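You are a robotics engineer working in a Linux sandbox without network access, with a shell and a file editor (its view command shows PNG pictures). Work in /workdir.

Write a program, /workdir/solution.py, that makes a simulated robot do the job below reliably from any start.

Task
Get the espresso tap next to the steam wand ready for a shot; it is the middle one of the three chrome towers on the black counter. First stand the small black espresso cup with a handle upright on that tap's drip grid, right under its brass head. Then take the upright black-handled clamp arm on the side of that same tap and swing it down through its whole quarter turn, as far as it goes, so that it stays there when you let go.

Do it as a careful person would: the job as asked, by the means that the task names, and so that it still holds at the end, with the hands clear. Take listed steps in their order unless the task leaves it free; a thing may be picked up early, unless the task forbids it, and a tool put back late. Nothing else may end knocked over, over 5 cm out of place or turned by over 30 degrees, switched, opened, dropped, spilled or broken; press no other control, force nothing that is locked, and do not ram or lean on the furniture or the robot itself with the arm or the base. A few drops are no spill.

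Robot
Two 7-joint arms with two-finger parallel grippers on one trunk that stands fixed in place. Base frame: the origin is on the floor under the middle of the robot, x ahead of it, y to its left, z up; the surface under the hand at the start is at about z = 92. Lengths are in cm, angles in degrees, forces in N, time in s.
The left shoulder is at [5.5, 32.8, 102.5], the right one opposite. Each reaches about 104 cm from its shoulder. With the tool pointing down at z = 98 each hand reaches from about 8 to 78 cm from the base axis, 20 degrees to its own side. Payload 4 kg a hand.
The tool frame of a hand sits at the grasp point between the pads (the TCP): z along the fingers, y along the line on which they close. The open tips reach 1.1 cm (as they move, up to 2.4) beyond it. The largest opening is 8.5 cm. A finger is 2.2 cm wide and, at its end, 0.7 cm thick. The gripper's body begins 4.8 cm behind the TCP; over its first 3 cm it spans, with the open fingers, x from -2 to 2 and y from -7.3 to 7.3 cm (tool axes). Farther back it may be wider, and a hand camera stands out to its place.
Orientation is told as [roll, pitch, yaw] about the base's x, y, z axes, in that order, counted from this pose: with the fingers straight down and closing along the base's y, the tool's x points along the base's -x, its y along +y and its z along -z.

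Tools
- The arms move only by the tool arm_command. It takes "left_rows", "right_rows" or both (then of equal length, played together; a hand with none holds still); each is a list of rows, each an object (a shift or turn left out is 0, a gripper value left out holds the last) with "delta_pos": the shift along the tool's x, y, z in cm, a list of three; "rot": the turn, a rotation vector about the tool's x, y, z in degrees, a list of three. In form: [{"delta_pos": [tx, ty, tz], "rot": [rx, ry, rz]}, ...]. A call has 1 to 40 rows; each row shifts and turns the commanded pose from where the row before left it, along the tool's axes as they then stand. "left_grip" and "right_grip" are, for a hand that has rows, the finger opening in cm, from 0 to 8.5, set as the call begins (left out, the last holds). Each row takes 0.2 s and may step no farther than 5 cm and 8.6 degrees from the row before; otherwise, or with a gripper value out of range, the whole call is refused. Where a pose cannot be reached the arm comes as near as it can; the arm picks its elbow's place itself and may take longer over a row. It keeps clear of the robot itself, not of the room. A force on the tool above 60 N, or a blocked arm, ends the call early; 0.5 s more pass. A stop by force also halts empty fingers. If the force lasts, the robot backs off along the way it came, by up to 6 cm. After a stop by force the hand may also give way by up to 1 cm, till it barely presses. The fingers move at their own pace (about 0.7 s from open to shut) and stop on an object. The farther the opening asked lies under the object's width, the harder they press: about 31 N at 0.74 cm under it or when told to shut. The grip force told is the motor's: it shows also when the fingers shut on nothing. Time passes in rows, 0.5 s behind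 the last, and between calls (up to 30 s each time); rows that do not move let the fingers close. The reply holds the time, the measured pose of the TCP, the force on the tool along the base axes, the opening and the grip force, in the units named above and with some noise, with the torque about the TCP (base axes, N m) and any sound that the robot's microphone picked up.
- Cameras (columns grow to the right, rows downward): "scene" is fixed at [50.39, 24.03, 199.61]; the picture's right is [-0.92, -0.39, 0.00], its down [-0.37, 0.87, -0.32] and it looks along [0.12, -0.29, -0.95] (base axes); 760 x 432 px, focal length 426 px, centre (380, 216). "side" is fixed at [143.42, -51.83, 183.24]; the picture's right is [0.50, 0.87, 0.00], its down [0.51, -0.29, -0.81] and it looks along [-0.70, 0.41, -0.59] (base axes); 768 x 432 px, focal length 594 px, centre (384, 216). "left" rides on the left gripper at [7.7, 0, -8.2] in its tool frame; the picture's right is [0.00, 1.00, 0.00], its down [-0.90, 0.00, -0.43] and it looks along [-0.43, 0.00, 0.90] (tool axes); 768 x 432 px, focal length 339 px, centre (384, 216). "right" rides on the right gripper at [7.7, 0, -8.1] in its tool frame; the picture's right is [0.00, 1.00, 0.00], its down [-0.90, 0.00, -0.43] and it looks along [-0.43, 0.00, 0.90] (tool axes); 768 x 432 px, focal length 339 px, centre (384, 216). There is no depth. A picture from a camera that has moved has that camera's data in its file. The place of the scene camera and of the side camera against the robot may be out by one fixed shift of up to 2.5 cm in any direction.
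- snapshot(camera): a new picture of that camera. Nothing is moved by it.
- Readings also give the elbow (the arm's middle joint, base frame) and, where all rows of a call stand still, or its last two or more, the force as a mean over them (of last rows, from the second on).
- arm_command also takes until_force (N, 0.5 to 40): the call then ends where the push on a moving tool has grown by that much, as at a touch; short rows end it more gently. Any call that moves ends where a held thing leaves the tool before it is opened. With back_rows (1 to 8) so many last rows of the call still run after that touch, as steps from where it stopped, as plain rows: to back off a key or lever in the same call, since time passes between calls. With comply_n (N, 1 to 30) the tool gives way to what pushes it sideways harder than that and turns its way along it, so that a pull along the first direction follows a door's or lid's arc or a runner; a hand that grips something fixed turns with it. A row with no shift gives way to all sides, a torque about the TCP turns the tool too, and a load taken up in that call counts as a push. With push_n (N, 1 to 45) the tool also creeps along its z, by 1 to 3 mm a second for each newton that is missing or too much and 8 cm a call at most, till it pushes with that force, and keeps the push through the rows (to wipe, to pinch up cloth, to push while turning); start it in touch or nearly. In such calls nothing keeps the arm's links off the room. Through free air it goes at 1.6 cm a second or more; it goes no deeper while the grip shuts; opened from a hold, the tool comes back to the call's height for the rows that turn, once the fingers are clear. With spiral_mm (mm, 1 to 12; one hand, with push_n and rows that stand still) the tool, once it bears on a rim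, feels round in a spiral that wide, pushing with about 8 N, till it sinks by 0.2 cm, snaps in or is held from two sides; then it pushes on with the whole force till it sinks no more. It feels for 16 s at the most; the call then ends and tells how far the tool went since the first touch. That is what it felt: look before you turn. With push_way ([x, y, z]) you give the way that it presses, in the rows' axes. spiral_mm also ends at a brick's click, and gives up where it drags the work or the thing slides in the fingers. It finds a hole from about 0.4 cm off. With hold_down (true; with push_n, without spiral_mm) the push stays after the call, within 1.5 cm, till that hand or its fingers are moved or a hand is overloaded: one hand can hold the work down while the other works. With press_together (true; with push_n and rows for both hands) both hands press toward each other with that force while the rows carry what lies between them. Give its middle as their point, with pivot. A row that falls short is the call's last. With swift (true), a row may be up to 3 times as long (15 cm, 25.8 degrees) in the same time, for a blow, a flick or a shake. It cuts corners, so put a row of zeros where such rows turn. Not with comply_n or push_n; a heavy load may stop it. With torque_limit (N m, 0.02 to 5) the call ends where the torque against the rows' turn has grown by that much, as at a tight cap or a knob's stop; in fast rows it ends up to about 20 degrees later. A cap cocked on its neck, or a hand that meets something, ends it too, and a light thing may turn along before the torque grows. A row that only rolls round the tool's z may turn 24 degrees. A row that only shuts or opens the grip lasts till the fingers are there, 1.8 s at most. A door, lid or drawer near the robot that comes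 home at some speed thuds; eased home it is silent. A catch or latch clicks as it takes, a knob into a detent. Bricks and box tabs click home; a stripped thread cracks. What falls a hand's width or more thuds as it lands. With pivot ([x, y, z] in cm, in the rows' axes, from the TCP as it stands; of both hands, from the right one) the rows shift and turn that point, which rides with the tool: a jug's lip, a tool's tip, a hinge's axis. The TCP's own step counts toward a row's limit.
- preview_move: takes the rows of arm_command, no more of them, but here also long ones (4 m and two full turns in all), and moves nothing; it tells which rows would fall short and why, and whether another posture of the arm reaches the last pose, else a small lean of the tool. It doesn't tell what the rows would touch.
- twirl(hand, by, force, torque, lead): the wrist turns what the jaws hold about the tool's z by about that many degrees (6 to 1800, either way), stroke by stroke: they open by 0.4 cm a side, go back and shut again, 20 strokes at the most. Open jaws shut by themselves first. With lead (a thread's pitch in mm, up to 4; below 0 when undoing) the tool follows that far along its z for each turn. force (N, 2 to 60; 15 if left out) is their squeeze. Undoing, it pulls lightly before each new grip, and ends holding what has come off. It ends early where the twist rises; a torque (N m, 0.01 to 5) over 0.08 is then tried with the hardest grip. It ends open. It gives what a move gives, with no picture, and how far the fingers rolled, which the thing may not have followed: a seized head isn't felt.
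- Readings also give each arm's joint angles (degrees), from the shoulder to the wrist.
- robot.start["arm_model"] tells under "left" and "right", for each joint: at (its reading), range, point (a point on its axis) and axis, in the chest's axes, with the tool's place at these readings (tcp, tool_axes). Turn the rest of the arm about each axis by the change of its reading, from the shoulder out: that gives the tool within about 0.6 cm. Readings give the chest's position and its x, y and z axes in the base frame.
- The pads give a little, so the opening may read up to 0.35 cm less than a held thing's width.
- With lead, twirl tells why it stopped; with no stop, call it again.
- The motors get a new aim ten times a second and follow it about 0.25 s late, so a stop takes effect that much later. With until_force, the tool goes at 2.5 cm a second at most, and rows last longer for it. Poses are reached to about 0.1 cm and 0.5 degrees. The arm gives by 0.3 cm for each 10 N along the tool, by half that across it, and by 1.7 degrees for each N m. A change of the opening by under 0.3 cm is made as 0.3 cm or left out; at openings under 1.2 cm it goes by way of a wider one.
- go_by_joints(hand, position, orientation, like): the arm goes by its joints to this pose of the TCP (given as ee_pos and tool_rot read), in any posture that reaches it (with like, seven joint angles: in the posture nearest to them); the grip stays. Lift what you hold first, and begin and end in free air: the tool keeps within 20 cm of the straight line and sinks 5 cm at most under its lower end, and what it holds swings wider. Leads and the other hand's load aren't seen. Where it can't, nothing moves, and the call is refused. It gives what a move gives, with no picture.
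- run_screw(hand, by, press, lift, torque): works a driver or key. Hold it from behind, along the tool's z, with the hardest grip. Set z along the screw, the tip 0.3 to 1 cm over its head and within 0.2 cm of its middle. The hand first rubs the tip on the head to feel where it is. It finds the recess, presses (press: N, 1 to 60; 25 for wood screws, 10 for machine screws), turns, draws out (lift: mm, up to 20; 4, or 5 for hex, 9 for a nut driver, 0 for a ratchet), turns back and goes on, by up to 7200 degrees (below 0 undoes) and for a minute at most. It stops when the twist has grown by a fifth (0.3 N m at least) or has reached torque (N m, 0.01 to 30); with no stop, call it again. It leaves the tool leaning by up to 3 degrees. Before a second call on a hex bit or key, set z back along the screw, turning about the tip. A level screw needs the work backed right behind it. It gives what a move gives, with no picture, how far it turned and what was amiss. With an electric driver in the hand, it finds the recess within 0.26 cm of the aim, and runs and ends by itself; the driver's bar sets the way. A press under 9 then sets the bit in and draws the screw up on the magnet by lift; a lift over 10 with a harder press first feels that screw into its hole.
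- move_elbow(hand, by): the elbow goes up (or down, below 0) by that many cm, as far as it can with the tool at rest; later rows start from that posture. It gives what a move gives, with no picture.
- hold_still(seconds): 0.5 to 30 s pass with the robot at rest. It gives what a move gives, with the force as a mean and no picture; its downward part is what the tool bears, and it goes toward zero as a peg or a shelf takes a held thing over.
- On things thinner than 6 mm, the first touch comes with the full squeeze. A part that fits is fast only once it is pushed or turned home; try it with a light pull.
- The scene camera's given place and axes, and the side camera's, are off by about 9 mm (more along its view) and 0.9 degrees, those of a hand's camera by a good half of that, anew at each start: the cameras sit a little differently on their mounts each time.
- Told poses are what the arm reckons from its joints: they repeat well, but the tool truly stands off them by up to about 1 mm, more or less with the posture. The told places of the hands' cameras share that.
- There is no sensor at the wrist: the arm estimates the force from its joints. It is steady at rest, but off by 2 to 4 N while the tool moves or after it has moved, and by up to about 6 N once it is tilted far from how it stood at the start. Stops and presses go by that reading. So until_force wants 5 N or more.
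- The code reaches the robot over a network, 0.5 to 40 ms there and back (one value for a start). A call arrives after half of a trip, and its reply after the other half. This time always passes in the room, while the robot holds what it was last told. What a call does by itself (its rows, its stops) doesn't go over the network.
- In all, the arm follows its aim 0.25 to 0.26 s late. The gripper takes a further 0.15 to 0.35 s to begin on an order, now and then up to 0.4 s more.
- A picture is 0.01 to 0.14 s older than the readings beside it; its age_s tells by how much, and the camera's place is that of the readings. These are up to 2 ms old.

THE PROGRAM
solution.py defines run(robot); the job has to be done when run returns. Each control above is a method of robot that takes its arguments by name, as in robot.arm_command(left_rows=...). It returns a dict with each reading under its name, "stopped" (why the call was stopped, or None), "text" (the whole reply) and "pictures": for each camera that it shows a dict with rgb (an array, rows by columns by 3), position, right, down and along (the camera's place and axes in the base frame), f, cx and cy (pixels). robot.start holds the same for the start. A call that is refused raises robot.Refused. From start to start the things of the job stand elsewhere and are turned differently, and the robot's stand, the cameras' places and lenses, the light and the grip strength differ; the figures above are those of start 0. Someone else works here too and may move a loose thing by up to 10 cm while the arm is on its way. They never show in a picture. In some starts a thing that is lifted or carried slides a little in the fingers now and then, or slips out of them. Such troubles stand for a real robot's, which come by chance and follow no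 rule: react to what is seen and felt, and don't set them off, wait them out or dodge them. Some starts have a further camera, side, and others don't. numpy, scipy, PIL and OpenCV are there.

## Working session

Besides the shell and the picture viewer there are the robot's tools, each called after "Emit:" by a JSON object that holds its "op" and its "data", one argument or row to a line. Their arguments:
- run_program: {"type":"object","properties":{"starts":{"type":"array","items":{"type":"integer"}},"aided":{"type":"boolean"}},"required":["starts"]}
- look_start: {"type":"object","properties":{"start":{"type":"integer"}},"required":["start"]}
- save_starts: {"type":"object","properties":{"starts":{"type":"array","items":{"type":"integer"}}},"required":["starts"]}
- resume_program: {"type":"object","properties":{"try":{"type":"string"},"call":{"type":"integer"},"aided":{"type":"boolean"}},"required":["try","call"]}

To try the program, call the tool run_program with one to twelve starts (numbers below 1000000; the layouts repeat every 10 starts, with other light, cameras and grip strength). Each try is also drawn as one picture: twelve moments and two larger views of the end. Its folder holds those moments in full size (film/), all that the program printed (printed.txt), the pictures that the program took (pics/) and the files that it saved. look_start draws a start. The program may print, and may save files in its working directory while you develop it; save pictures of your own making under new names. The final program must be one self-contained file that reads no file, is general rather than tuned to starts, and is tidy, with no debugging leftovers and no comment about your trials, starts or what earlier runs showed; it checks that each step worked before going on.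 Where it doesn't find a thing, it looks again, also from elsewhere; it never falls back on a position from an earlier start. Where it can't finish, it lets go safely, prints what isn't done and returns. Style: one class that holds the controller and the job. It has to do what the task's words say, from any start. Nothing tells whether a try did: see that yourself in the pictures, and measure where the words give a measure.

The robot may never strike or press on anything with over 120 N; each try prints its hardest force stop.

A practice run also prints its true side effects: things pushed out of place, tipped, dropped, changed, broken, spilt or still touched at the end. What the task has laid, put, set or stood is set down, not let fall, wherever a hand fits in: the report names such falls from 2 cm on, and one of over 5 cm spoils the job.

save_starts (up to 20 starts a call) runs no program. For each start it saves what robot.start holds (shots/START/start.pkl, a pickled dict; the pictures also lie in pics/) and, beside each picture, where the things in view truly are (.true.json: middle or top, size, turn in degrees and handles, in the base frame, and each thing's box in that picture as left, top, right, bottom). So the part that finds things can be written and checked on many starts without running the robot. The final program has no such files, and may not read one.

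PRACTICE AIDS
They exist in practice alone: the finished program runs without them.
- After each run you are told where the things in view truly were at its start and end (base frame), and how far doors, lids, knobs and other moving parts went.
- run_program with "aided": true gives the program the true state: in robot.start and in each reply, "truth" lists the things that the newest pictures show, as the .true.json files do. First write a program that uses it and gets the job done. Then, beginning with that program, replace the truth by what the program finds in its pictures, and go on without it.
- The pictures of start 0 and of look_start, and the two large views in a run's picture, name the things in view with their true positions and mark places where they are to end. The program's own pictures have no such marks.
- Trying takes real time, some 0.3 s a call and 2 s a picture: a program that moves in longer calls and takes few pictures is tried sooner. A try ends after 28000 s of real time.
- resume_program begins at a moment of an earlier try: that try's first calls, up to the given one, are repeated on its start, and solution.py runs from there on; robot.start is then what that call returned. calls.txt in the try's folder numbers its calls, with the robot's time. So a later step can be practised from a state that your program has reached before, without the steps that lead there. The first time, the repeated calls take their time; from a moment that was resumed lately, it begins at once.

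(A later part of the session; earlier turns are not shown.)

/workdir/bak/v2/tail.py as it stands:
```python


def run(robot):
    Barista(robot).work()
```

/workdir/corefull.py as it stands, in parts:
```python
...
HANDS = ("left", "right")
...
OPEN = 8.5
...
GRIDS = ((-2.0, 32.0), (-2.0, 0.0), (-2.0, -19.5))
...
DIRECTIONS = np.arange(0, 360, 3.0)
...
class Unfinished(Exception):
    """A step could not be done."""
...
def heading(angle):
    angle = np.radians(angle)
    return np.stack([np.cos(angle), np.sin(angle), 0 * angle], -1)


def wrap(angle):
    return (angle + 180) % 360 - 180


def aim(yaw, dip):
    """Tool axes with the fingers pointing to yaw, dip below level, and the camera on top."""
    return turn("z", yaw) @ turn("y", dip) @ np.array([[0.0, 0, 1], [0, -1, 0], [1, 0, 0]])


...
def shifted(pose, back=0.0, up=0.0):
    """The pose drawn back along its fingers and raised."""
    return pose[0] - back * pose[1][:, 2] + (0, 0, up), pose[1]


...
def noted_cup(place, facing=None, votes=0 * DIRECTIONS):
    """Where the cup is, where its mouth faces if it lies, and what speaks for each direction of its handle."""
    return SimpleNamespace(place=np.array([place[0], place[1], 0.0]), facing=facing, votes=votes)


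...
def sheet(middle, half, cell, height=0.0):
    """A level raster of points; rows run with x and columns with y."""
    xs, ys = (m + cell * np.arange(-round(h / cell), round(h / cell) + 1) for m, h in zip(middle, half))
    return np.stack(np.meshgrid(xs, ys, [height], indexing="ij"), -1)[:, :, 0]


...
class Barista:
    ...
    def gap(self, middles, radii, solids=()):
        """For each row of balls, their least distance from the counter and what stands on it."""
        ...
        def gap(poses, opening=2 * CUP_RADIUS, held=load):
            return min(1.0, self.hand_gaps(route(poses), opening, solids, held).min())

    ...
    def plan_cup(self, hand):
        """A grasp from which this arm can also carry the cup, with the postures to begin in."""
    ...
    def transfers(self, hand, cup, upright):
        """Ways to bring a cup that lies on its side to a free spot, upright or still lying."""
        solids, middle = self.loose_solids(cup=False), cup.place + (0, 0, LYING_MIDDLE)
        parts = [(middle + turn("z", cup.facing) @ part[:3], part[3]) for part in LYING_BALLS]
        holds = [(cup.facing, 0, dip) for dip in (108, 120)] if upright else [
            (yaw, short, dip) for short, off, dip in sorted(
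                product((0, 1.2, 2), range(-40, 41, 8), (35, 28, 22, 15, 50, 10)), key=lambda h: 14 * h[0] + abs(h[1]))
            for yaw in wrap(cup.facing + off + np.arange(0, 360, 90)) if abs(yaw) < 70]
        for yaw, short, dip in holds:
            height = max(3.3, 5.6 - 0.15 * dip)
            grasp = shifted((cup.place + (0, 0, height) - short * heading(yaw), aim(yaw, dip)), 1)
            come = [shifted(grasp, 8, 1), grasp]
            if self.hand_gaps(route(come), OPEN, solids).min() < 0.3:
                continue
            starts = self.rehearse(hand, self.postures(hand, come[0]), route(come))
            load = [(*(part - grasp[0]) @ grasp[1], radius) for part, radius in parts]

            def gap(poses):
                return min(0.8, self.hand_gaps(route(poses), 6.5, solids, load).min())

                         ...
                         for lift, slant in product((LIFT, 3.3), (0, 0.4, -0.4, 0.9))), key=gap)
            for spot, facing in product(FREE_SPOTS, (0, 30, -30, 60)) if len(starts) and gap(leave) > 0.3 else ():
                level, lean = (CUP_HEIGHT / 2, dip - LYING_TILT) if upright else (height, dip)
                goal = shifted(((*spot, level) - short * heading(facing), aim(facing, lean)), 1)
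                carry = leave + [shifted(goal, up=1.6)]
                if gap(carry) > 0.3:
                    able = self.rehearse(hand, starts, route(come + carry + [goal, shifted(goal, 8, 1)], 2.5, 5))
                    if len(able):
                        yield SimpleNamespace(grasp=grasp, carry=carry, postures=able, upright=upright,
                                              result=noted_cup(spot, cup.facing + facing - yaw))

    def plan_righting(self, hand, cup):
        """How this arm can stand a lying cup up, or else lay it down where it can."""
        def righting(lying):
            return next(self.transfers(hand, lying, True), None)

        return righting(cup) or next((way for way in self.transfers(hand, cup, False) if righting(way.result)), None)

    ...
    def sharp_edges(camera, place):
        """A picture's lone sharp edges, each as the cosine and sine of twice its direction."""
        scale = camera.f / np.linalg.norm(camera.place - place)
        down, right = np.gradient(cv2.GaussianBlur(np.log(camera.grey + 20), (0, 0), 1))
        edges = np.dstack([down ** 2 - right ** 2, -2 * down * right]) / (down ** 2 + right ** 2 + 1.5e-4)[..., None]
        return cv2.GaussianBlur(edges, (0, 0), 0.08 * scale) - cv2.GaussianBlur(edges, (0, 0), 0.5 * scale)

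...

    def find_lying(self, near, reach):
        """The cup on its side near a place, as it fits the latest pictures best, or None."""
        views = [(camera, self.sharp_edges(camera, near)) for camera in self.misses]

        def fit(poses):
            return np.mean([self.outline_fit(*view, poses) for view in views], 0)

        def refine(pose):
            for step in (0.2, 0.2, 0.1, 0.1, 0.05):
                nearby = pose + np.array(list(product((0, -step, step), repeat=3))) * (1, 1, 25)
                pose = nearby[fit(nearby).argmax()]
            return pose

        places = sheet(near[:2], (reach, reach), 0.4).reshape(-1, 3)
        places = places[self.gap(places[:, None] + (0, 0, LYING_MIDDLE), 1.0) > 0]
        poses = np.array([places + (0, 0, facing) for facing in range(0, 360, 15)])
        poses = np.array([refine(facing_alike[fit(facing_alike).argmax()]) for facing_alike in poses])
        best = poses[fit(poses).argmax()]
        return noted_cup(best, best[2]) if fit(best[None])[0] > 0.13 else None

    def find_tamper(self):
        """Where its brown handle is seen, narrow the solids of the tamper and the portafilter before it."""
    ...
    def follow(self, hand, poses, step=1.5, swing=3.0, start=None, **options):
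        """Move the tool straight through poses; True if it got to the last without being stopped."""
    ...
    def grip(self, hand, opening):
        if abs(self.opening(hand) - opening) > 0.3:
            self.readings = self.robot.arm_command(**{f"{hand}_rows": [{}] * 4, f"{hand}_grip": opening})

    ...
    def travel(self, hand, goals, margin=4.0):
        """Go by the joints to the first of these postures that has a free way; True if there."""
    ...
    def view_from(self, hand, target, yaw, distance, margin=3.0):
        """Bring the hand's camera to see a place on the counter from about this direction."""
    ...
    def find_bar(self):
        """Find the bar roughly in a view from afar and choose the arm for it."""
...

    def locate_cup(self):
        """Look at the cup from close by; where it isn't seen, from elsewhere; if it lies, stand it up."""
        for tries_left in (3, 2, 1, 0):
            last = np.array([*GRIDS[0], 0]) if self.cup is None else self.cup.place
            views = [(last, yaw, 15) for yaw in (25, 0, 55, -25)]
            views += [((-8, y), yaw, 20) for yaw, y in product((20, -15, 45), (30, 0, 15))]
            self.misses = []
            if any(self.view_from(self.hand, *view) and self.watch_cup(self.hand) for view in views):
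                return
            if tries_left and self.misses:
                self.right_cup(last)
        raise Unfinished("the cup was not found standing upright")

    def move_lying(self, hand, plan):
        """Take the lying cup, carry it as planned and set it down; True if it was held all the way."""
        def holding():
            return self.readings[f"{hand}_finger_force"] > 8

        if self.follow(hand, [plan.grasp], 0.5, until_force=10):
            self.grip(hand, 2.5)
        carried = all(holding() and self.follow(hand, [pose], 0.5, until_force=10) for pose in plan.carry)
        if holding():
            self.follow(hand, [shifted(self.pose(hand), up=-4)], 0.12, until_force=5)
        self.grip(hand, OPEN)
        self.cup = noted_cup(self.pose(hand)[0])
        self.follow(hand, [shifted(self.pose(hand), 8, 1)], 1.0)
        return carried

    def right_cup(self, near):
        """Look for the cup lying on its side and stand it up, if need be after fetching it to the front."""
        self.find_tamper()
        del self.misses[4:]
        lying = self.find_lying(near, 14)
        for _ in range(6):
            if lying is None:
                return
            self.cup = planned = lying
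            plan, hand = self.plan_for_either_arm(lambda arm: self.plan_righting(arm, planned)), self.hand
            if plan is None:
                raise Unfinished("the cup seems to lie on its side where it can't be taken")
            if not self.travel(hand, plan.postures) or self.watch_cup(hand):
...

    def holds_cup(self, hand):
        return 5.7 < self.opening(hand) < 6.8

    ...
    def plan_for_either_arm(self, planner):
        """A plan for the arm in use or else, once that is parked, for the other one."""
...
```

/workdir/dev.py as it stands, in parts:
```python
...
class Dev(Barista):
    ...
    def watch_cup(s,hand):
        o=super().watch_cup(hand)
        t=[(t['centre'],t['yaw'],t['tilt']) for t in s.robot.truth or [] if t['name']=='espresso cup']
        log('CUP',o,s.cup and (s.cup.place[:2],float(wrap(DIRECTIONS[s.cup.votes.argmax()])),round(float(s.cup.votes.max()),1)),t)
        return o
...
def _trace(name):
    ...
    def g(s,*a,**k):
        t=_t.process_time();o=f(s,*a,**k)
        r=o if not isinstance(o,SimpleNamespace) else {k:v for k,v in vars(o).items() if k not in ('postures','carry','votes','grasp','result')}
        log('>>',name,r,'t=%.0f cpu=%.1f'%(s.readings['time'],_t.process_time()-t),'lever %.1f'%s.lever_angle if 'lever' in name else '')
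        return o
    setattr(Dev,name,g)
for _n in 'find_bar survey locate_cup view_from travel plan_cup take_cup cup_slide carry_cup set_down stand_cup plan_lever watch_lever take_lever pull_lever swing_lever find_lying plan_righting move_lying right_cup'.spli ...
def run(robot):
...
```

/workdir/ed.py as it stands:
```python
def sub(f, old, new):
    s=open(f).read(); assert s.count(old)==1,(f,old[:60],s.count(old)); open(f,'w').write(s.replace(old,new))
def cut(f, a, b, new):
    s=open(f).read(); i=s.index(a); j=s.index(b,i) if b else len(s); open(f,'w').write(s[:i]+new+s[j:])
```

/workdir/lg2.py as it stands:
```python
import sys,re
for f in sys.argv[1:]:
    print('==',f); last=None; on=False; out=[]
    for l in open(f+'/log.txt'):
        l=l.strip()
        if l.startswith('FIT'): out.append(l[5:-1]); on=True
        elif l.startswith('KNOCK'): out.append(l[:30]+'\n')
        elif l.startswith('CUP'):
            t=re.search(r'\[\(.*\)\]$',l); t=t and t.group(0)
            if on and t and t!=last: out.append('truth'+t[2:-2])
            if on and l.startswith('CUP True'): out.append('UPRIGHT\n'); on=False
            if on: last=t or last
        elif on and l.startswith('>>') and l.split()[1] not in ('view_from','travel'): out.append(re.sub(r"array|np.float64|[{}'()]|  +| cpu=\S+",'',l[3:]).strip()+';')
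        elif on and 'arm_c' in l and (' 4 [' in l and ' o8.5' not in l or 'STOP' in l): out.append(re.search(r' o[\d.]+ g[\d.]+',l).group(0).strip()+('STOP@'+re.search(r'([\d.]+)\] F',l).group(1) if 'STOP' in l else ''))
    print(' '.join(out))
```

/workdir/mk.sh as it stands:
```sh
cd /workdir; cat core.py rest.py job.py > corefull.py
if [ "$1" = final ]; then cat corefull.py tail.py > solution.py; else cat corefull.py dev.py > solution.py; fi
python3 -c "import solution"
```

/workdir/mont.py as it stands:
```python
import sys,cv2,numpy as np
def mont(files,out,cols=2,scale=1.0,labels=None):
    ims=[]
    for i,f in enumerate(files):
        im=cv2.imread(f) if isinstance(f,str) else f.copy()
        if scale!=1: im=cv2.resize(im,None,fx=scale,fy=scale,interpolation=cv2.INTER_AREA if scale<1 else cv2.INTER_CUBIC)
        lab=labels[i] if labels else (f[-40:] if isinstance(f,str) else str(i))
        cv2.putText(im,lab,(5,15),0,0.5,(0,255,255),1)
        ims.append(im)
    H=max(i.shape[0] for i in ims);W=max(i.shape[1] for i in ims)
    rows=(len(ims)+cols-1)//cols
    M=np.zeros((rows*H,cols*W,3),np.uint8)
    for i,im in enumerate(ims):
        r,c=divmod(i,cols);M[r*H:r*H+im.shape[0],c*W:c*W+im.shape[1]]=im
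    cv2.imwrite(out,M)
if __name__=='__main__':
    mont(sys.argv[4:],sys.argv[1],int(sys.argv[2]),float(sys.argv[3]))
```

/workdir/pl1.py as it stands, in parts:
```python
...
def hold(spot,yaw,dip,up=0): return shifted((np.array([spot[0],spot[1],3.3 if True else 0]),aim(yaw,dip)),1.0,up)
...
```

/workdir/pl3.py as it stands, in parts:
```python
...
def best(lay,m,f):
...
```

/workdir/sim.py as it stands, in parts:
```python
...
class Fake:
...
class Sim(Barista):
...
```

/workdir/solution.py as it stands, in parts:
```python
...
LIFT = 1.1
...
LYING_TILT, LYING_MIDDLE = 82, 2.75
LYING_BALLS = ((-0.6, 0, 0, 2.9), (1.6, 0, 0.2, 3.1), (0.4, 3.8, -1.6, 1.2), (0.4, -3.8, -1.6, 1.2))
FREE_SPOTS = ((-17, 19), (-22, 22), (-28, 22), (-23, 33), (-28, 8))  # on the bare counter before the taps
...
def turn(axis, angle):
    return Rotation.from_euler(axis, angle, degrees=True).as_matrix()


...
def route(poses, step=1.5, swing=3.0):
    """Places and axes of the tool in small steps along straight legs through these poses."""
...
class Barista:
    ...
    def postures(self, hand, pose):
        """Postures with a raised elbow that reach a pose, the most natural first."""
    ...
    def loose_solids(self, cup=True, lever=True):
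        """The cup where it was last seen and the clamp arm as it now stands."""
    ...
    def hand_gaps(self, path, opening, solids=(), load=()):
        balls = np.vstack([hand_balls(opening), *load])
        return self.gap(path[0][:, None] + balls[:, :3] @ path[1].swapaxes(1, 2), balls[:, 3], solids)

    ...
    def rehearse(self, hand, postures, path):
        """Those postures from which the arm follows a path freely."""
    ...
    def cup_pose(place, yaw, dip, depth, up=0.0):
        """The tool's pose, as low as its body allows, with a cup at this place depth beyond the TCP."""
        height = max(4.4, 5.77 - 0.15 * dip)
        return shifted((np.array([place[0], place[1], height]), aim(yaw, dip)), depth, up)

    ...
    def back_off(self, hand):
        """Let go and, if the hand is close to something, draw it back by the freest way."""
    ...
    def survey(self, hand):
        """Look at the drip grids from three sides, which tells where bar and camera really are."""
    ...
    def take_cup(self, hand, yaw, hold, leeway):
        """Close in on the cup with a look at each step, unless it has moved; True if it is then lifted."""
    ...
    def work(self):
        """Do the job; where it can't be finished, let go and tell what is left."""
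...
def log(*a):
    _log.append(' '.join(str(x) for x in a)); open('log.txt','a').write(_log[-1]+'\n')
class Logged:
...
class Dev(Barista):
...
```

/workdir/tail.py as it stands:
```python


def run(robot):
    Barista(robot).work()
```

```bash
cd /workdir; export OMP_NUM_THREADS=1 OPENBLAS_NUM_THREADS=1; mkdir -p bak/wip && cp core.py rest.py job.py dev.py bak/wip/; python3 - <<'E'
from ed import *
cut('job.py','    def locate_cup(self):','    def holds_cup(self, hand):','''    def locate_cup(self):
        """Look at the cup from close by; where it isn't seen, from elsewhere; if it lies, stand it up."""
        for tries_left in range(6, -1, -1):
            last = np.array([*GRIDS[0], 0]) if self.cup is None else self.cup.place
            views = [(last, yaw, 15) for yaw in (25, 0, 55, -25)]
            views += [((-8, y), yaw, 20) for yaw, y in product((20, -15, 45), (30, 0, 15))]
            self.misses = []
            if any(self.view_from(self.hand, *view) and self.watch_cup(self.hand) for view in views):
                return
            lying = self.find_lying(self.misses[:4], last) if tries_left and self.misses else None
            if lying is None:
                raise Unfinished("the cup was not found standing upright")
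            self.right_cup(lying)

    def right_cup(self, lying):
        """Stand the lying cup up or, where there is no room for that, lay it down where there is."""
        def holding():
            return self.readings[f"{hand}_finger_force"] > 5

        self.cup = lying
        self.find_tamper()
        plan, hand = self.plan_for_either_arm(lambda arm: self.plan_righting(arm, lying)), self.hand
        if plan is None:
            raise Unfinished("the cup lies on its side where it can't be taken")
        self.grip(hand, OPEN)
        if not self.travel(hand, plan.postures) or self.watch_cup(hand):
            return
        if self.follow(hand, [plan.grasp], 0.5, until_force=10):
            self.grip(hand, 4.2)
        for pose in plan.carry:
            if not (holding() and self.follow(hand, [pose], 0.5, until_force=10)):
                break
        if holding():
            pose = self.pose(hand)
            self.follow(hand, [shifted(pose, up=plan.lowest - pose[0][2])], 0.12, until_force=5)
        self.grip(hand, OPEN)
        self.cup = noted_cup(self.pose(hand)[0])
        self.follow(hand, [shifted(self.pose(hand), 8, 1)], 1.0)

''')
cut('rest.py','    def find_lying(self, near, reach):','        def fit(poses):','''    def find_lying(self, cameras, near):
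        """The cup on its side near a place, as it fits the pictures of these cameras best, or None."""
        views = [(camera, self.sharp_edges(camera, near)) for camera in cameras]

''')
sub('rest.py','sheet(near[:2], (reach, reach), 0.4)','sheet(near[:2], (14, 14), 0.4)')
sub('rest.py','fit(best[None])[0] > 0.13 else','fit(best[None])[0] > 0.19 else')
cut('core.py','        holds = [(cup.facing, 0, dip) for dip in (108, 120)]','            come = [shifted(grasp, 8, 1), grasp]','''        sideways = sorted(product((-1, 0, 1), range(-32, 33, 8), (35, 28, 22, 50, 15, 10)),
                          key=lambda hold: 14 * hold[0] + abs(hold[1]))
        holds = [(cup.facing, 0, 108), (cup.facing, 0, 120)] if upright else [
            (yaw, short, dip) for short, skew, dip in sideways
            for yaw in wrap(cup.facing + skew + np.arange(0, 360, 90)) if abs(yaw) < 70]
        for yaw, short, dip in holds:
            height = 3.3 if upright else max(2.9, 5.6 - 0.15 * dip)
            grasp = shifted((cup.place + (0, 0, height) - short * heading(yaw), aim(yaw, dip)), 1)
''')
sub('core.py','postures=able, upright=upright,','postures=able, lowest=goal[0][2] - 1,')
sub('dev.py',"plan_righting move_lying right_cup'","plan_righting right_cup'")
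sub('dev.py',"'votes','grasp','result')}","'votes','result')}")
E
cat > pl2.py <<'E'
from sim import *
import corefull
def one(seed):
    rng=np.random.default_rng(seed); r=Fake(seed%10,rng,0); b=Sim(r); b.find_bar()
    TX=[-8.6,-13.3,-19.2,7.9,1.7,-11.1,16.5,-20.9,-17.6,-2][seed%10]; b.solids[-2,1]=TX-7; b.solids[-1,:2]=TX-4.5,TX+4.5
    while True:
        d=rng.uniform(0,360); m=r.cup+heading(d)*rng.uniform(5,13); f=rng.uniform(-180,180)
        if b.gap(np.array([[m+(0,0,3.3)+1.6*heading(f),m+(0,0,3.3)-0.6*heading(f)]]),np.array([3.1,3.0]))[0]>0.1: break
    t=time.process_time(); cup=noted_cup(m,f); s=f"{seed} {m[:2]} f{f:.0f}"; hand=b.hand
    for step in range(3):
        b.cup=cup
        for hand in (hand,HANDS[hand=='left']):
            p=b.plan_righting(hand,cup)
            if p: break
        if not p: return False,s+f" none cpu {time.process_time()-t:.1f}"
        up=p.grasp[1][:,2]@heading(cup.facing)<0 and p.grasp[1][2,2]<-0.85; cup=p.result
        s+=f" {hand[0]}{'' if hand==b.hand else '!'}{'U' if up else 'T'}{cup.place[:2]}"
        if up: break
    b.cup=noted_cup(cup.place,votes=-abs(wrap(DIRECTIONS-cup.facing-rng.choice([60,-60])))/30)
    for hand in (hand,HANDS[hand=='left']):
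        p=b.plan_cup(hand)
        if p: break
    return bool(p),s+f" {'carry '+hand[0] if p else 'NOCARRY'} cpu {time.process_time()-t:.1f}"
if __name__=='__main__':
    res=[one(s) for s in range(int(sys.argv[1]),int(sys.argv[2]))]
    for ok,l in res:
        if not ok or len(res)<=30 or '!' in l: print(l)
    import collections,re
    print(sum(r[0] for r in res),len(res),collections.Counter(re.findall(r'U\[.*?\]',' '.join(r[1] for r in res))))
E
sh mk.sh; time python3 pl2.py 0 60
```

```text
2 [ 6.8 39.1] f82 none cpu 0.6
3 [ 1.8 39.6] f108 l!T[-17.  19.] l!U[-17.  19.] carry l cpu 1.6
4 [ 5.7 32. ] f171 none cpu 0.6
10 [ 6.9 36.3] f118 none cpu 0.7
11 [ 7.1 44.5] f37 none cpu 0.8
13 [ 3.7 27.2] f112 l!T[-17.  19.] l!U[-17.  19.] carry l cpu 15.9
29 [ 7.7 36.7] f7 none cpu 0.5
30 [ 1.2 46.5] f-147 none cpu 5.1
31 [ 5.5 34.8] f62 none cpu 0.6
35 [ 7.3 30.7] f-180 none cpu 0.5
51 [ 7.9 35.4] f-88 none cpu 0.5
53 [ 6.6 36.8] f-61 none cpu 0.7
50 60 Counter({'U[-17.  19.]': 47, 'U[-28.   8.]': 3})
real	1m27.419s
user	1m25.658s
sys	0m1.632s
```

```bash
cd /workdir; export OMP_NUM_THREADS=1 OPENBLAS_NUM_THREADS=1; cat > exp6.py <<'E'

import zlib
def move(b,hand,grasp,carry,low):
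    b.follow(hand,[grasp],0.5,until_force=10); b.grip(hand,4.2); b.follow(hand,carry,0.5,until_force=10)
    b.follow(hand,[shifted(b.pose(hand),up=low-b.pose(hand)[0][2])],0.12,until_force=5); b.grip(hand,OPEN); b.follow(hand,[shifted(b.pose(hand),8,1)],1.0)
def lay(b,rng):
    """Practice only: lays the cup on its side at a random place near the taps."""
    hand=b.hand; first=b.cup.place
    for _ in range(4):
        if b.cup.place[0]<-16: break
        plan=b.plan_cup(hand); plan.carry=plan.carry[:2]+[b.cup_pose((-19,22),plan.yaw,*plan.hold,LIFT)]
        if b.travel(hand,plan.postures) and b.take_cup(hand,plan.yaw,plan.hold,1.0): b.follow(hand,plan.carry,0.5,until_force=10)
        b.back_off(hand); b.watch_cup(hand) or b.locate_cup()
    h=DIRECTIONS[b.cup.votes.argmax()]
    for yaw,end,spot in sorted(product(range(-70,75,5),rng.permutation(np.arange(-120,241,20)),FREE_SPOTS),key=lambda a:abs(a[0]-20)+abs(a[2][0])):
        if not(25<abs(wrap(h-yaw))<58 or abs(wrap(h-yaw))>150) or abs(end-yaw)>120: continue
        grasp=shifted((b.cup.place+(0,0,2.9),aim(yaw,30)),1); goal=shifted((np.array([*spot,3.4]),aim(end,112)),1)
        if not len(b.postures(hand,goal)): continue
        carry=[shifted(grasp,up=3.5),shifted(goal,up=3)]; path=route([shifted(grasp,8,1),grasp]+carry+[goal,shifted(goal,8,1)],2.5,6)
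        if b.hand_gaps(path,OPEN).min()<0.3: continue
        st=b.rehearse(hand,b.postures(hand,shifted(grasp,8,1)),path)
        if len(st) and b.travel(hand,st): break
    else: return log('KNOCK no lay')
    move(b,hand,grasp,carry,3.0); b.cup=noted_cup(spot); b.misses=[]
    for yaw in (25,0,55,-25): b.view_from(hand,spot,yaw,15) and b.watch_cup(hand)
    lying=b.find_lying(b.misses,b.cup.place)
    if lying is None: return log('KNOCK lost')
    b.cup=lying; solids=b.loose_solids(cup=False); parts=[(lying.place+(0,0,LYING_MIDDLE)+turn('z',lying.facing)@p[:3],p[3]) for p in LYING_BALLS]
    for _ in range(3000):
        yaw,dip=wrap(lying.facing+rng.uniform(-20,20)+90*rng.integers(4)),rng.choice([35,28,22,15])
        to,facing=first+heading(rng.uniform(0,360))*rng.uniform(3,11),rng.uniform(-30,50); height=max(2.9,5.6-0.15*dip)
        if abs(yaw)>70 or to[0]<-9: continue
        grasp=shifted((lying.place+(0,0,height),aim(yaw,dip)),1); goal=shifted((to+(0,0,height),aim(facing,dip)),1)
        carry=[shifted(grasp,up=1.4),shifted((goal[0]*(0,1,1)+(-16,-4,0),goal[1]),up=1.4),shifted(goal,up=1.4)]; path=route([shifted(grasp,8,1),grasp]+carry+[goal,shifted(goal,8,1)])
        load=[(*(p-grasp[0])@grasp[1],r) for p,r in parts]
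        if b.hand_gaps(path,OPEN,solids).min()<0.35 or b.hand_gaps(route(carry),6.5,solids,load).min()<0.4: continue
        st=b.rehearse(hand,b.postures(hand,shifted(grasp,8,1)),path)
        if len(st) and b.travel(hand,st): break
    else: to=lying.place; log('KNOCK stays')
    if to is not lying.place: move(b,hand,grasp,carry,goal[0][2]-1)
    log('KNOCK',to[:2],'%.0f'%wrap(lying.facing+facing-yaw))
    b.cup=noted_cup(to); b.view_from(hand,to,20,20); b.cup=noted_cup(first if to[0]>-12 else to)
def run(robot):
    b=Dev(Logged(robot)); b.find_bar(); b.survey(b.hand); b.locate_cup()
    lay(b,np.random.default_rng(zlib.crc32(robot.start['pictures']['left']['rgb'].tobytes())))
    b.find_bar=lambda:None; b.work()
E
sh mk.sh; cat exp6.py >> solution.py; python3 -c "import solution"
```

```text
(no output)
```

Emit:
{"op": "run_program", "data": {
  "starts": [0,1,2,3,4],
  "aided": true
}}

```text
start 0: the program ran to its end; ended at 236 s after 115 calls; force stops 0; side effects: none; picture: runs/027_start0/film.png
truly, at the start (base frame, cm): espresso cup middle [73.1, 28.4, 95.1], turned -107.0 degrees; right espresso tap drip tray top [73.0, -8.5, 92.3], turned -90.0 degrees; right espresso tap clamp lever middle [74.6, -14.7, 119.4], turned to 0.0 degrees (shut 0.0, open 85.0); portafilter middle [46.2, 45.0, 93.6], turned -90.0 degrees; hand tamper middle [64.4, 45.5, 96.5], turned 90.0 degrees; left espresso tap paddle middle [69.1, 23.5, 122.1], turned to 0.0 degrees (shut 0.0, open 50.0); espresso grinder hopper gate middle [54.1, 62.0, 124.0], slid to 0.0 (shut 0.0, open 3.0); milk jug middle [61.5, -52.8, 97.0], turned -140.0 degrees; left espresso tap volume dial middle [67.2, 35.5, 93.9], turned to 60.0 degrees (shut 0.0, open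 120.0); steam tower stop at dial middle [67.2, -40.0, 93.9], turned to 60.0 degrees (shut 0.0, open 120.0); steam wand middle [73.0, -28.0, 120.5], slid to 0.0 (shut 0.0, open 9.8); left espresso tap shower head middle [73.0, 23.5, 113.4], slid to 0.0 (shut 0.0, open 2.7); left espresso tap clamp lever middle [74.6, 17.3, 119.4], turned to 0.0 degrees (shut 0.0, open 85.0); right espresso tap paddle middle [69.1, -8.5, 122.1], turned to 0.0 degrees (shut 0.0, open 50.0); portafilter middle [66.8, -8.5, 106.1], turned -90.0 degrees; right espresso tap shower head middle [73.0, -8.5, 113.4], slid to 0.0 (shut 0.0, open 2.7)
truly, at the end (base frame, cm): espresso cup middle [61.9, 21.0, 95.0], turned 130.0 degrees; right espresso tap drip tray top [73.0, -8.5, 92.3], turned -90.0 degrees; right espresso tap clamp lever middle [74.6, -14.7, 119.4], turned to 0.0 degrees (shut 0.0, open 85.0); portafilter middle [66.8, -8.5, 106.1], turned -90.0 degrees; right espresso tap volume dial middle [67.2, 3.5, 93.9], turned to 60.0 degrees (shut 0.0, open 120.0); right espresso tap shower head middle [73.0, -8.5, 113.4], slid to 0.0 (shut 0.0, open 2.7); portafilter middle [46.2, 45.0, 93.6], turned -90.0 degrees; right espresso tap paddle middle [69.1, -8.5, 122.1], turned to 0.0 degrees (shut 0.0, open 50.0); steam wand middle [73.0, -28.0, 120.5], slid to 0.0 (shut 0.0, open 9.8); steam tower stop at dial middle [67.2, -40.0, 93.9], turned to 60.0 degrees (shut 0.0, open 120.0); hand tamper middle [64.4, 45.5, 96.5], turned 90.0 degrees; left espresso tap paddle middle [69.1, 23.5, 122.1], turned to 0.0 degrees (shut 0.0, open 50.0); espresso grinder hopper gate middle [54.1, 62.0, 124.0], slid to 0.0 (shut 0.0, open 3.0); left espresso tap volume dial middle [67.2, 35.5,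 93.9], turned to 60.0 degrees (shut 0.0, open 120.0); left espresso tap shower head middle [73.0, 23.5, 113.4], slid to 0.0 (shut 0.0, open 2.7); left espresso tap clamp lever middle [74.6, 17.3, 119.4], turned to 0.0 degrees (shut 0.0, open 85.0)
truly, parts that move: right espresso tap clamp lever turns from 0 (shut) to 85 (open) degrees: 0 at the start, 0 to 0 on the way, 0 at the end; left espresso tap paddle turns from 0 (shut) to 50 (open) degrees: 0 at the start, 0 to 0 on the way, 0 at the end; espresso grinder hopper gate slides from 0 (shut) to 30 (open) mm: 0 at the start, 0 to 0 on the way, 0 at the end; left espresso tap volume dial turns from 0 (shut) to 120 (open) degrees: 60 at the start, 60 to 60 on the way, 60 at the end; steam tower stop at dial turns from 0 (shut) to 120 (open) degrees: 60 at the start, 60 to 60 on the way, 60 at the end; steam wand slides from 0 (shut) to 98 (open) mm: 0 at the start, 0 to 0 on the way, 0 at the end; left espresso tap shower head slides from 0 (shut) to 27 (open) mm: 0 at the start, 0 to 0 on the way, 0 at the end; left espresso tap clamp lever turns from 0 (shut) to 85 (open) degrees: 0 at the start, 0 to 0 on the way, 0 at the end
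Not done: standing the cup under the head; swinging the clamp arm down; making sure that the cup still stands there. Reason: the cup was not found standing upright.

start 1: the program ran to its end; ended at 124 s after 46 calls; force stops 0; side effects: none; picture: runs/027_start1/film.png
truly, at the start (base frame, cm): espresso cup middle [72.9, 58.7, 95.1], turned -142.0 degrees; right espresso tap drip tray top [73.0, 21.5, 92.3], turned -90.0 degrees; right espresso tap clamp lever middle [74.6, 15.3, 119.4], turned to 0.0 degrees (shut 0.0, open 85.0); steam wand cloth middle [60.5, -41.6, 92.5], its own corners [[67.6, -33.8, 92.3], [67.2, -34.0, 92.9], [67.1, -49.1, 92.8], [67.4, -48.9, 92.3]], 57% lying open; milk jug middle [61.5, -22.8, 97.0], turned -140.0 degrees; portafilter middle [41.5, 75.0, 93.6], turned -90.0 degrees; steam tower stop at dial middle [67.2, -10.0, 93.9], turned to 60.0 degrees (shut 0.0, open 120.0); saucer middle [76.0, -31.0, 95.5], turned 101.0 degrees; hand tamper middle [59.7, 75.5, 96.5], turned 90.0 degrees; saucer middle [76.0, -31.0, 94.9], turned 65.0 degrees; saucer middle [76.0, -31.0, 94.2], turned 92.0 degrees; saucer middle [76.0, -31.0, 93.6], turned 111.0 degrees; saucer middle [76.0, -31.0, 93.0], turned 67.0 degrees; espresso grinder hopper gate middle [54.1, 92.0, 124.0], slid to 0.0 (shut 0.0, open 3.0)
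truly, at the end (base frame, cm): espresso cup middle [55.3, 49.0, 94.8], turned -145.0 degrees; right espresso tap drip tray top [73.0, 21.5, 92.3], turned -90.0 degrees; right espresso tap clamp lever middle [74.6, 15.3, 119.4], turned to 0.0 degrees (shut 0.0, open 85.0); right espresso tap volume dial middle [67.2, 33.5, 93.9], turned to 60.0 degrees (shut 0.0, open 120.0); left espresso tap volume dial middle [67.2, 65.5, 93.9], turned to 60.0 degrees (shut 0.0, open 120.0); left espresso tap shower head middle [73.0, 53.5, 113.4], slid to 0.0 (shut 0.0, open 2.7); hand tamper middle [59.7, 75.5, 96.5], turned 90.0 degrees; left espresso tap paddle middle [69.1, 53.5, 122.1], turned to 0.0 degrees (shut 0.0, open 50.0); left espresso tap clamp lever middle [74.6, 47.3, 119.4], turned to 0.0 degrees (shut 0.0, open 85.0); steam wand cloth middle [60.5, -41.6, 92.5], its own corners [[67.6, -33.8, 92.3], [67.2, -34.0, 92.9], [67.1, -49.1, 92.8], [67.4, -48.9, 92.3]], 57% lying open; milk jug middle [61.5, -22.8, 97.0], turned -140.0 degrees; portafilter middle [66.8, 21.5, 106.1], turned -90.0 degrees; right espresso tap shower head middle [73.0, 21.5, 113.4], slid to 0.0 (shut 0.0, open 2.7); right espresso tap paddle middle [69.1, 21.5, 122.1], turned to 0.0 degrees (shut 0.0, open 50.0); steam tower stop at dial middle [67.2, -10.0, 93.9], turned to 60.0 degrees (shut 0.0, open 120.0); saucer middle [76.0, -31.0, 95.5], turned 101.0 degrees
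truly, parts that move: right espresso tap clamp lever turns from 0 (shut) to 85 (open) degrees: 0 at the start, 0 to 0 on the way, 0 at the end; steam tower stop at dial turns from 0 (shut) to 120 (open) degrees: 60 at the start, 60 to 60 on the way, 60 at the end; espresso grinder hopper gate slides from 0 (shut) to 30 (open) mm: 0 at the start, 0 to 0 on the way, 0 at the end; left espresso tap paddle turns from 0 (shut) to 50 (open) degrees: 0 at the start, 0 to 0 on the way, 0 at the end; left espresso tap shower head slides from 0 (shut) to 27 (open) mm: 0 at the start, 0 to 0 on the way, 0 at the end; left espresso tap clamp lever turns from 0 (shut) to 85 (open) degrees: 0 at the start, 0 to 0 on the way, 0 at the end; left espresso tap volume dial turns from 0 (shut) to 120 (open) degrees: 60 at the start, 60 to 60 on the way, 60 at the end; right espresso tap paddle turns from 0 (shut) to 50 (open) degrees: 0 at the start, 0 to 0 on the way, 0 at the end
Not done: standing the cup under the head; swinging the clamp arm down; making sure that the cup still stands there. Reason: the cup was not found standing upright.

start 2: the program ran to its end; ended at 483 s after 253 calls; force stops 0; side effects: bar cup small tipped; picture: runs/027_start2/film.png
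truly, at the start (base frame, cm): espresso cup middle [77.7, 10.8, 95.1], turned 27.0 degrees; right espresso tap drip tray top [78.0, -23.5, 92.3], turned -90.0 degrees; right espresso tap clamp lever middle [79.6, -29.7, 119.4], turned to 0.0 degrees (shut 0.0, open 85.0); portafilter middle [40.6, 30.0, 93.6], turned -90.0 degrees; hand tamper middle [58.8, 30.5, 96.5], turned 90.0 degrees; espresso grinder hopper gate middle [59.1, 47.0, 124.0], slid to 0.0 (shut 0.0, open 3.0); knock drawer middle [48.8, 39.4, 78.2], slid to 0.0 (shut 0.0, open 31.2); right espresso tap paddle middle [74.1, -23.5, 122.1], turned to 0.0 degrees (shut 0.0, open 50.0); portafilter middle [71.8, -23.5, 106.1], turned -90.0 degrees; left espresso tap volume dial middle [72.2, 20.5, 93.9], turned to 60.0 degrees (shut 0.0, open 120.0); right espresso tap shower head middle [78.0, -23.5, 113.4], slid to 0.0 (shut 0.0, open 2.7); steam wand middle [78.0, -43.0, 120.5], slid to 0.0 (shut 0.0, open 9.8); top bar tool drawer middle [53.5, -39.0, 73.9], slid to 0.0 (shut 0.0, open 40.6)
truly, at the end (base frame, cm): espresso cup middle [61.7, -3.0, 94.3], turned 37.0 degrees; right espresso tap drip tray top [78.0, -23.5, 92.3], turned -90.0 degrees; right espresso tap clamp lever middle [79.6, -29.7, 119.4], turned to 0.0 degrees (shut 0.0, open 85.0); portafilter middle [40.6, 30.0, 93.6], turned -90.0 degrees; portafilter middle [71.8, -23.5, 106.1], turned -90.0 degrees; right espresso tap volume dial middle [72.2, -11.5, 93.9], turned to 60.0 degrees (shut 0.0, open 120.0); right espresso tap shower head middle [78.0, -23.5, 113.4], slid to 0.0 (shut 0.0, open 2.7); hand tamper middle [58.8, 30.5, 96.5], turned 90.0 degrees; espresso grinder hopper gate middle [59.1, 47.0, 124.0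], slid to 0.0 (shut 0.0, open 3.0); right espresso tap paddle middle [74.1, -23.5, 122.1], turned to 0.0 degrees (shut 0.0, open 50.0); top bar tool drawer middle [53.5, -39.0, 73.9], slid to 0.0 (shut 0.0, open 40.6); steam wand middle [78.0, -43.0, 120.5], slid to 0.0 (shut 0.0, open 9.8); steam tower stop at dial middle [72.2, -55.0, 93.9], turned to 60.0 degrees (shut 0.0, open 120.0); knock drawer middle [48.8, 39.4, 78.2], slid to 0.0 (shut 0.0, open 31.2); left espresso tap volume dial middle [72.2, 20.5, 93.9], turned to 60.0 degrees (shut 0.0, open 120.0); left espresso tap clamp lever middle [79.6, 2.3, 119.4], turned to 0.0 degrees (shut 0.0, open 85.0)
truly, parts that move: right espresso tap clamp lever turns from 0 (shut) to 85 (open) degrees: 0 at the start, 0 to 0 on the way, 0 at the end; espresso grinder hopper gate slides from 0 (shut) to 30 (open) mm: 0 at the start, 0 to 0 on the way, 0 at the end; knock drawer slides from 0 (shut) to 312 (open) mm: 0 at the start, 0 to 0 on the way, 0 at the end; right espresso tap paddle turns from 0 (shut) to 50 (open) degrees: 0 at the start, 0 to 0 on the way, 0 at the end; left espresso tap volume dial turns from 0 (shut) to 120 (open) degrees: 60 at the start, 60 to 60 on the way, 60 at the end; right espresso tap shower head slides from 0 (shut) to 27 (open) mm: 0 at the start, 0 to 0 on the way, 0 at the end; steam wand slides from 0 (shut) to 98 (open) mm: 0 at the start, 0 to 0 on the way, 0 at the end; top bar tool drawer slides from 0 (shut) to 406 (open) mm: 0 at the start, 0 to 0 on the way, 0 at the end
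Not done: standing the cup under the head; swinging the clamp arm down; making sure that the cup still stands there. Reason: the cup was not found standing upright.

start 3: the program crashed; ended at 134 s after 64 calls; force stops 0; side effects: none; picture: runs/027_start3/film.png
truly, at the start (base frame, cm): espresso cup middle [74.2, 43.8, 95.1], turned 74.0 degrees; right espresso tap drip tray top [78.0, 6.5, 92.3], turned -90.0 degrees; right espresso tap clamp lever middle [79.6, 0.3, 119.4], turned to 0.0 degrees (shut 0.0, open 85.0); milk jug middle [66.5, -37.8, 97.0], turned -140.0 degrees; left espresso tap paddle middle [74.1, 38.5, 122.1], turned to 0.0 degrees (shut 0.0, open 50.0); steam tower stop at dial middle [72.2, -25.0, 93.9], turned to 60.0 degrees (shut 0.0, open 120.0); left espresso tap shower head middle [78.0, 38.5, 113.4], slid to 0.0 (shut 0.0, open 2.7); steam wand cloth middle [65.5, -56.6, 92.5], its own corners [[72.6, -48.8, 92.3], [72.2, -49.0, 92.9], [72.1, -64.1, 92.8], [72.4, -63.9, 92.3]], 57% lying open; espresso grinder double dose key middle [50.6, 73.5, 111.5], slid to -0.0 (shut 0.0, open 0.4); right espresso tap volume dial middle [72.2, 18.5, 93.9], turned to 60.0 degrees (shut 0.0, open 120.0); left espresso tap clamp lever middle [79.6, 32.3, 119.4], turned to 0.0 degrees (shut 0.0, open 85.0); left espresso tap volume dial middle [72.2, 50.5, 93.9], turned to 60.0 degrees (shut 0.0, open 120.0)
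truly, at the end (base frame, cm): espresso cup middle [46.8, 18.1, 94.8], turned 120.0 degrees; right espresso tap drip tray top [78.0, 6.5, 92.3], turned -90.0 degrees; right espresso tap clamp lever middle [79.6, 0.3, 119.4], turned to 0.0 degrees (shut 0.0, open 85.0); right espresso tap paddle middle [74.1, 6.5, 122.1], turned to 0.0 degrees (shut 0.0, open 50.0); portafilter middle [71.8, 6.5, 106.1], turned -90.0 degrees; right espresso tap shower head middle [78.0, 6.5, 113.4], slid to 0.0 (shut 0.0, open 2.7); right espresso tap volume dial middle [72.2, 18.5, 93.9], turned to 60.0 degrees (shut 0.0, open 120.0); left espresso tap paddle middle [74.1, 38.5, 122.1], turned to 0.0 degrees (shut 0.0, open 50.0); top bar tool drawer middle [53.5, -9.0, 73.9], slid to 0.0 (shut 0.0, open 40.6); steam wand middle [78.0, -13.0, 120.5], slid to 0.0 (shut 0.0, open 9.8); left espresso tap shower head middle [78.0, 38.5, 113.4], slid to 0.0 (shut 0.0, open 2.7); espresso grinder double dose key middle [50.6, 73.5, 111.5], slid to -0.0 (shut 0.0, open 0.4); left espresso tap clamp lever middle [79.6, 32.3, 119.4], turned to 0.0 degrees (shut 0.0, open 85.0); left espresso tap volume dial middle [72.2, 50.5, 93.9], turned to 60.0 degrees (shut 0.0, open 120.0); steam tower stop at dial middle [72.2, -25.0, 93.9], turned to 60.0 degrees (shut 0.0, open 120.0)
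truly, parts that move: right espresso tap clamp lever turns from 0 (shut) to 85 (open) degrees: 0 at the start, 0 to 0 on the way, 0 at the end; left espresso tap paddle turns from 0 (shut) to 50 (open) degrees: 0 at the start, 0 to 0 on the way, 0 at the end; steam tower stop at dial turns from 0 (shut) to 120 (open) degrees: 60 at the start, 60 to 60 on the way, 60 at the end; left espresso tap shower head slides from 0 (shut) to 27 (open) mm: 0 at the start, 0 to 0 on the way, 0 at the end; espresso grinder double dose key slides from 0 (shut) to 4 (open) mm: -0 at the start, -0 to -0 on the way, -0 at the end; right espresso tap volume dial turns from 0 (shut) to 120 (open) degrees: 60 at the start, 60 to 60 on the way, 60 at the end; left espresso tap clamp lever turns from 0 (shut) to 85 (open) degrees: 0 at the start, 0 to 0 on the way, 0 at the end; left espresso tap volume dial turns from 0 (shut) to 120 (open) degrees: 60 at the start, 60 to 60 on the way, 60 at the end
  return _methods._mean(a, axis=axis, dtype=dtype,
  ret = ret.dtype.type(ret / rcount)
Traceback (most recent call last):
  File "solution.py", line 1217, in run
    lay(b,np.random.default_rng(zlib.crc32(robot.start['pictures']['left']['rgb'].tobytes())))
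    ~~~^^^^^^^^^^^^^^^^^^^^^^^^^^^^^^^^^^^^^^^^^^^^^^^^^^^^^^^^^^^^^^^^^^^^^^^^^^^^^^^^^^^^^^^
  File "solution.py", line 1198, in lay
    lying=b.find_lying(b.misses,b.cup.place)
  File "solution.py", line 1165, in g
    t=_t.process_time();o=f(s,*a,**k)
                          ~^^^^^^^^^^
  File "solution.py", line 744, in find_lying
    return noted_cup(best, best[2]) if fit(best[None])[0] > 0.19 else None
                                       ~~~~~~~~~~~~~~~^^^
IndexError: invalid index to scalar variable.

start 4: the program ran to its end; ended at 110 s after 40 calls; force stops 0; side effects: none; picture: runs/027_start4/film.png
truly, at the start (base frame, cm): espresso cup middle [63.9, 11.8, 95.1], turned 173.0 degrees; right espresso tap drip tray top [68.0, -23.5, 92.3], turned -90.0 degrees; right espresso tap clamp lever middle [69.6, -29.7, 119.4], turned to 0.0 degrees (shut 0.0, open 85.0); espresso grinder double dose key middle [40.6, 43.5, 111.5], slid to -0.0 (shut 0.0, open 0.4); espresso grinder single dose key middle [40.6, 50.5, 111.5], slid to -0.0 (shut 0.0, open 0.4); espresso grinder hopper gate middle [49.1, 47.0, 124.0], slid to 0.0 (shut 0.0, open 3.0); portafilter middle [51.5, 30.0, 93.6], turned -90.0 degrees; right espresso tap paddle middle [64.1, -23.5, 122.1], turned to 0.0 degrees (shut 0.0, open 50.0); portafilter middle [61.8, -23.5, 106.1], turned -90.0 degrees; right espresso tap shower head middle [68.0, -23.5, 113.4], slid to 0.0 (shut 0.0, open 2.7); steam wand middle [68.0, -43.0, 120.5], slid to 0.0 (shut 0.0, open 9.8); left espresso tap volume dial middle [62.2, 20.5, 93.9], turned to 60.0 degrees (shut 0.0, open 120.0); hand tamper middle [69.7, 30.5, 96.5], turned 90.0 degrees; left espresso tap paddle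 middle [64.1, 8.5, 122.1], turned to 0.0 degrees (shut 0.0, open 50.0); steam tower stop at dial middle [62.2, -55.0, 93.9], turned to 60.0 degrees (shut 0.0, open 120.0); right espresso tap volume dial middle [62.2, -11.5, 93.9], turned to 60.0 degrees (shut 0.0, open 120.0)
truly, at the end (base frame, cm): espresso cup middle [48.2, -1.6, 94.8], turned 172.0 degrees; right espresso tap clamp lever middle [69.6, -29.7, 119.4], turned to 0.0 degrees (shut 0.0, open 85.0); espresso grinder double dose key middle [40.6, 43.5, 111.5], slid to -0.0 (shut 0.0, open 0.4); right espresso tap volume dial middle [62.2, -11.5, 93.9], turned to 60.0 degrees (shut 0.0, open 120.0); espresso grinder single dose key middle [40.6, 50.5, 111.5], slid to -0.0 (shut 0.0, open 0.4); espresso grinder hopper gate middle [49.1, 47.0, 124.0], slid to 0.0 (shut 0.0, open 3.0); left espresso tap volume dial middle [62.2, 20.5, 93.9], turned to 60.0 degrees (shut 0.0, open 120.0); portafilter middle [51.5, 30.0, 93.6], turned -90.0 degrees; left espresso tap shower head middle [68.0, 8.5, 113.4], slid to 0.0 (shut 0.0, open 2.7); portafilter middle [61.8, -23.5, 106.1], turned -90.0 degrees; left espresso tap clamp lever middle [69.6, 2.3, 119.4], turned to 0.0 degrees (shut 0.0, open 85.0); left espresso tap paddle middle [64.1, 8.5, 122.1], turned to 0.0 degrees (shut 0.0, open 50.0); right espresso tap shower head middle [68.0, -23.5, 113.4], slid to 0.0 (shut 0.0, open 2.7); hand tamper middle [69.7, 30.5, 96.5], turned 90.0 degrees; right espresso tap paddle middle [64.1, -23.5, 122.1], turned to 0.0 degrees (shut 0.0, open 50.0); espresso grinder hopper lid middle [55.8, 47.0, 151.1], turned to -0.0 degrees (shut 0.0, open 100.0)
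truly, parts that move: right espresso tap clamp lever turns from 0 (shut) to 85 (open) degrees: 0 at the start, 0 to 0 on the way, 0 at the end; espresso grinder double dose key slides from 0 (shut) to 4 (open) mm: -0 at the start, -0 to -0 on the way, -0 at the end; espresso grinder single dose key slides from 0 (shut) to 4 (open) mm: -0 at the start, -0 to -0 on the way, -0 at the end; espresso grinder hopper gate slides from 0 (shut) to 30 (open) mm: 0 at the start, 0 to 0 on the way, 0 at the end; right espresso tap paddle turns from 0 (shut) to 50 (open) degrees: 0 at the start, 0 to 0 on the way, 0 at the end; right espresso tap shower head slides from 0 (shut) to 27 (open) mm: 0 at the start, 0 to 0 on the way, 0 at the end; steam wand slides from 0 (shut) to 98 (open) mm: 0 at the start, 0 to 0 on the way, 0 at the end; left espresso tap volume dial turns from 0 (shut) to 120 (open) degrees: 60 at the start, 60 to 60 on the way, 60 at the end
Not done: standing the cup under the head; swinging the clamp arm down; making sure that the cup still stands there. Reason: the cup was not found standing upright.
```

```bash
cd /workdir; python3 lg2.py runs/027_* | cut -c1-900
```

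```text
== runs/027_start0
0.37 0.27 0.21 find_lying place: [-17.15,19.1 ,0.], facing: 300.0 t=144; o3.75 g0.0STOP@95.6 o4.16 g0.2STOP@97.19 o4.16 g0.1STOP@97.03 KNOCK [-6.39 33.87] -47
 survey None t=184; truth[61.9, 21.0, 95.0], 130.0, 6 0.3 0.14 0.26 0.04 find_lying None t=236;
== runs/027_start1
KNOCK no lay

== runs/027_start2
0.43 0.25 0.18 0.43 find_lying place: [ 2.72, 38.78,0.], facing: 296.25 t=135; plan_righting grasp: [ 1.79, 38.48,4.27], [[ 0.16,0.31,0.94],; truth[82.4, 16.1, 94.4], 21.0, 84 o5.43 g37.3 o5.4 g37.5STOP@96.34 right_cup None t=184; truth[62.9, -4.9, 94.2], -10.0, 83 0.45 0.22 0.24 0.27 find_lying place: [-16.24,18.8 ,0.], facing: 266.25 t=268; plan_righting grasp: [-16.26,18.49,4.25], [[-0.06, -1.,0.02],; o5.85 g37.9 o5.71 g37.9STOP@95.23 right_cup None t=320; truth[62.7, -3.4, 94.8], 63.0, 0 UPRIGHT
 0.29 0.16 0.1 0.14 find_lying None t=395; KNOCK lost
 survey None t=395; truth[61.7, -3.0, 94.3], 37.0, 68 0.29 0.04 0.06 0.29 find_lying None t=483;
== runs/027_start3

== runs/027_start4
KNOCK no lay
```

```bash
cd /workdir; for s in 1 4; do echo == $s; grep -v "^look" runs/027_start$s/log.txt | sed 's/ F\[.*\] o/ o/' | cut -c1-150 | awk '{k=$1$2$3; if(k!=p)print; p=k}' | tail -14; done; ls runs/027_start0/pics/*right.png | tail -12 | head -4 > /tmp/f; python3 mont.py v/m.png 2 0.8 $(cat /tmp/f)
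```

```text
== 1
>> view_from False t=93 cpu=143.3 
>> travel False t=93 cpu=3.8 
>> view_from False t=93 cpu=50.5 
>> travel False t=93 cpu=2.4 
>> view_from False t=93 cpu=93.6 
>> travel False t=93 cpu=2.5 
>> view_from False t=93 cpu=31.1 
>> travel False t=93 cpu=3.9 
>> view_from False t=93 cpu=110.6 
>> travel False t=93 cpu=4.7 
>> view_from False t=93 cpu=125.5 
>> travel False t=93 cpu=4.3 
>> view_from False t=93 cpu=89.7 
  123.6 arm_c l 14 [55.49, 49.42, 96.45] o8.51 g0.1 q[-78, 73, -65, 145, 12, -70, 63]   ['left hand out of reach, approached as far as the arm can: ro
== 4
>> view_from False t=79 cpu=45.2 
>> travel False t=79 cpu=0.0 
>> view_from False t=79 cpu=38.7 
>> travel False t=79 cpu=2.9 
>> view_from False t=79 cpu=53.6 
>> travel False t=79 cpu=2.4 
>> view_from False t=79 cpu=101.5 
>> travel False t=79 cpu=3.6 
>> view_from False t=79 cpu=13.3 
>> travel False t=79 cpu=4.5 
>> view_from False t=79 cpu=146.3 
>> travel False t=79 cpu=4.1 
>> view_from False t=79 cpu=27.4 
  109.6 arm_c r 14 [48.42, -1.72, 96.79] o8.53 g0.0 q[9, 72, -66, 145, -19, -117, 52]   ['right hand out of reach, approached as far as the arm can: r
```

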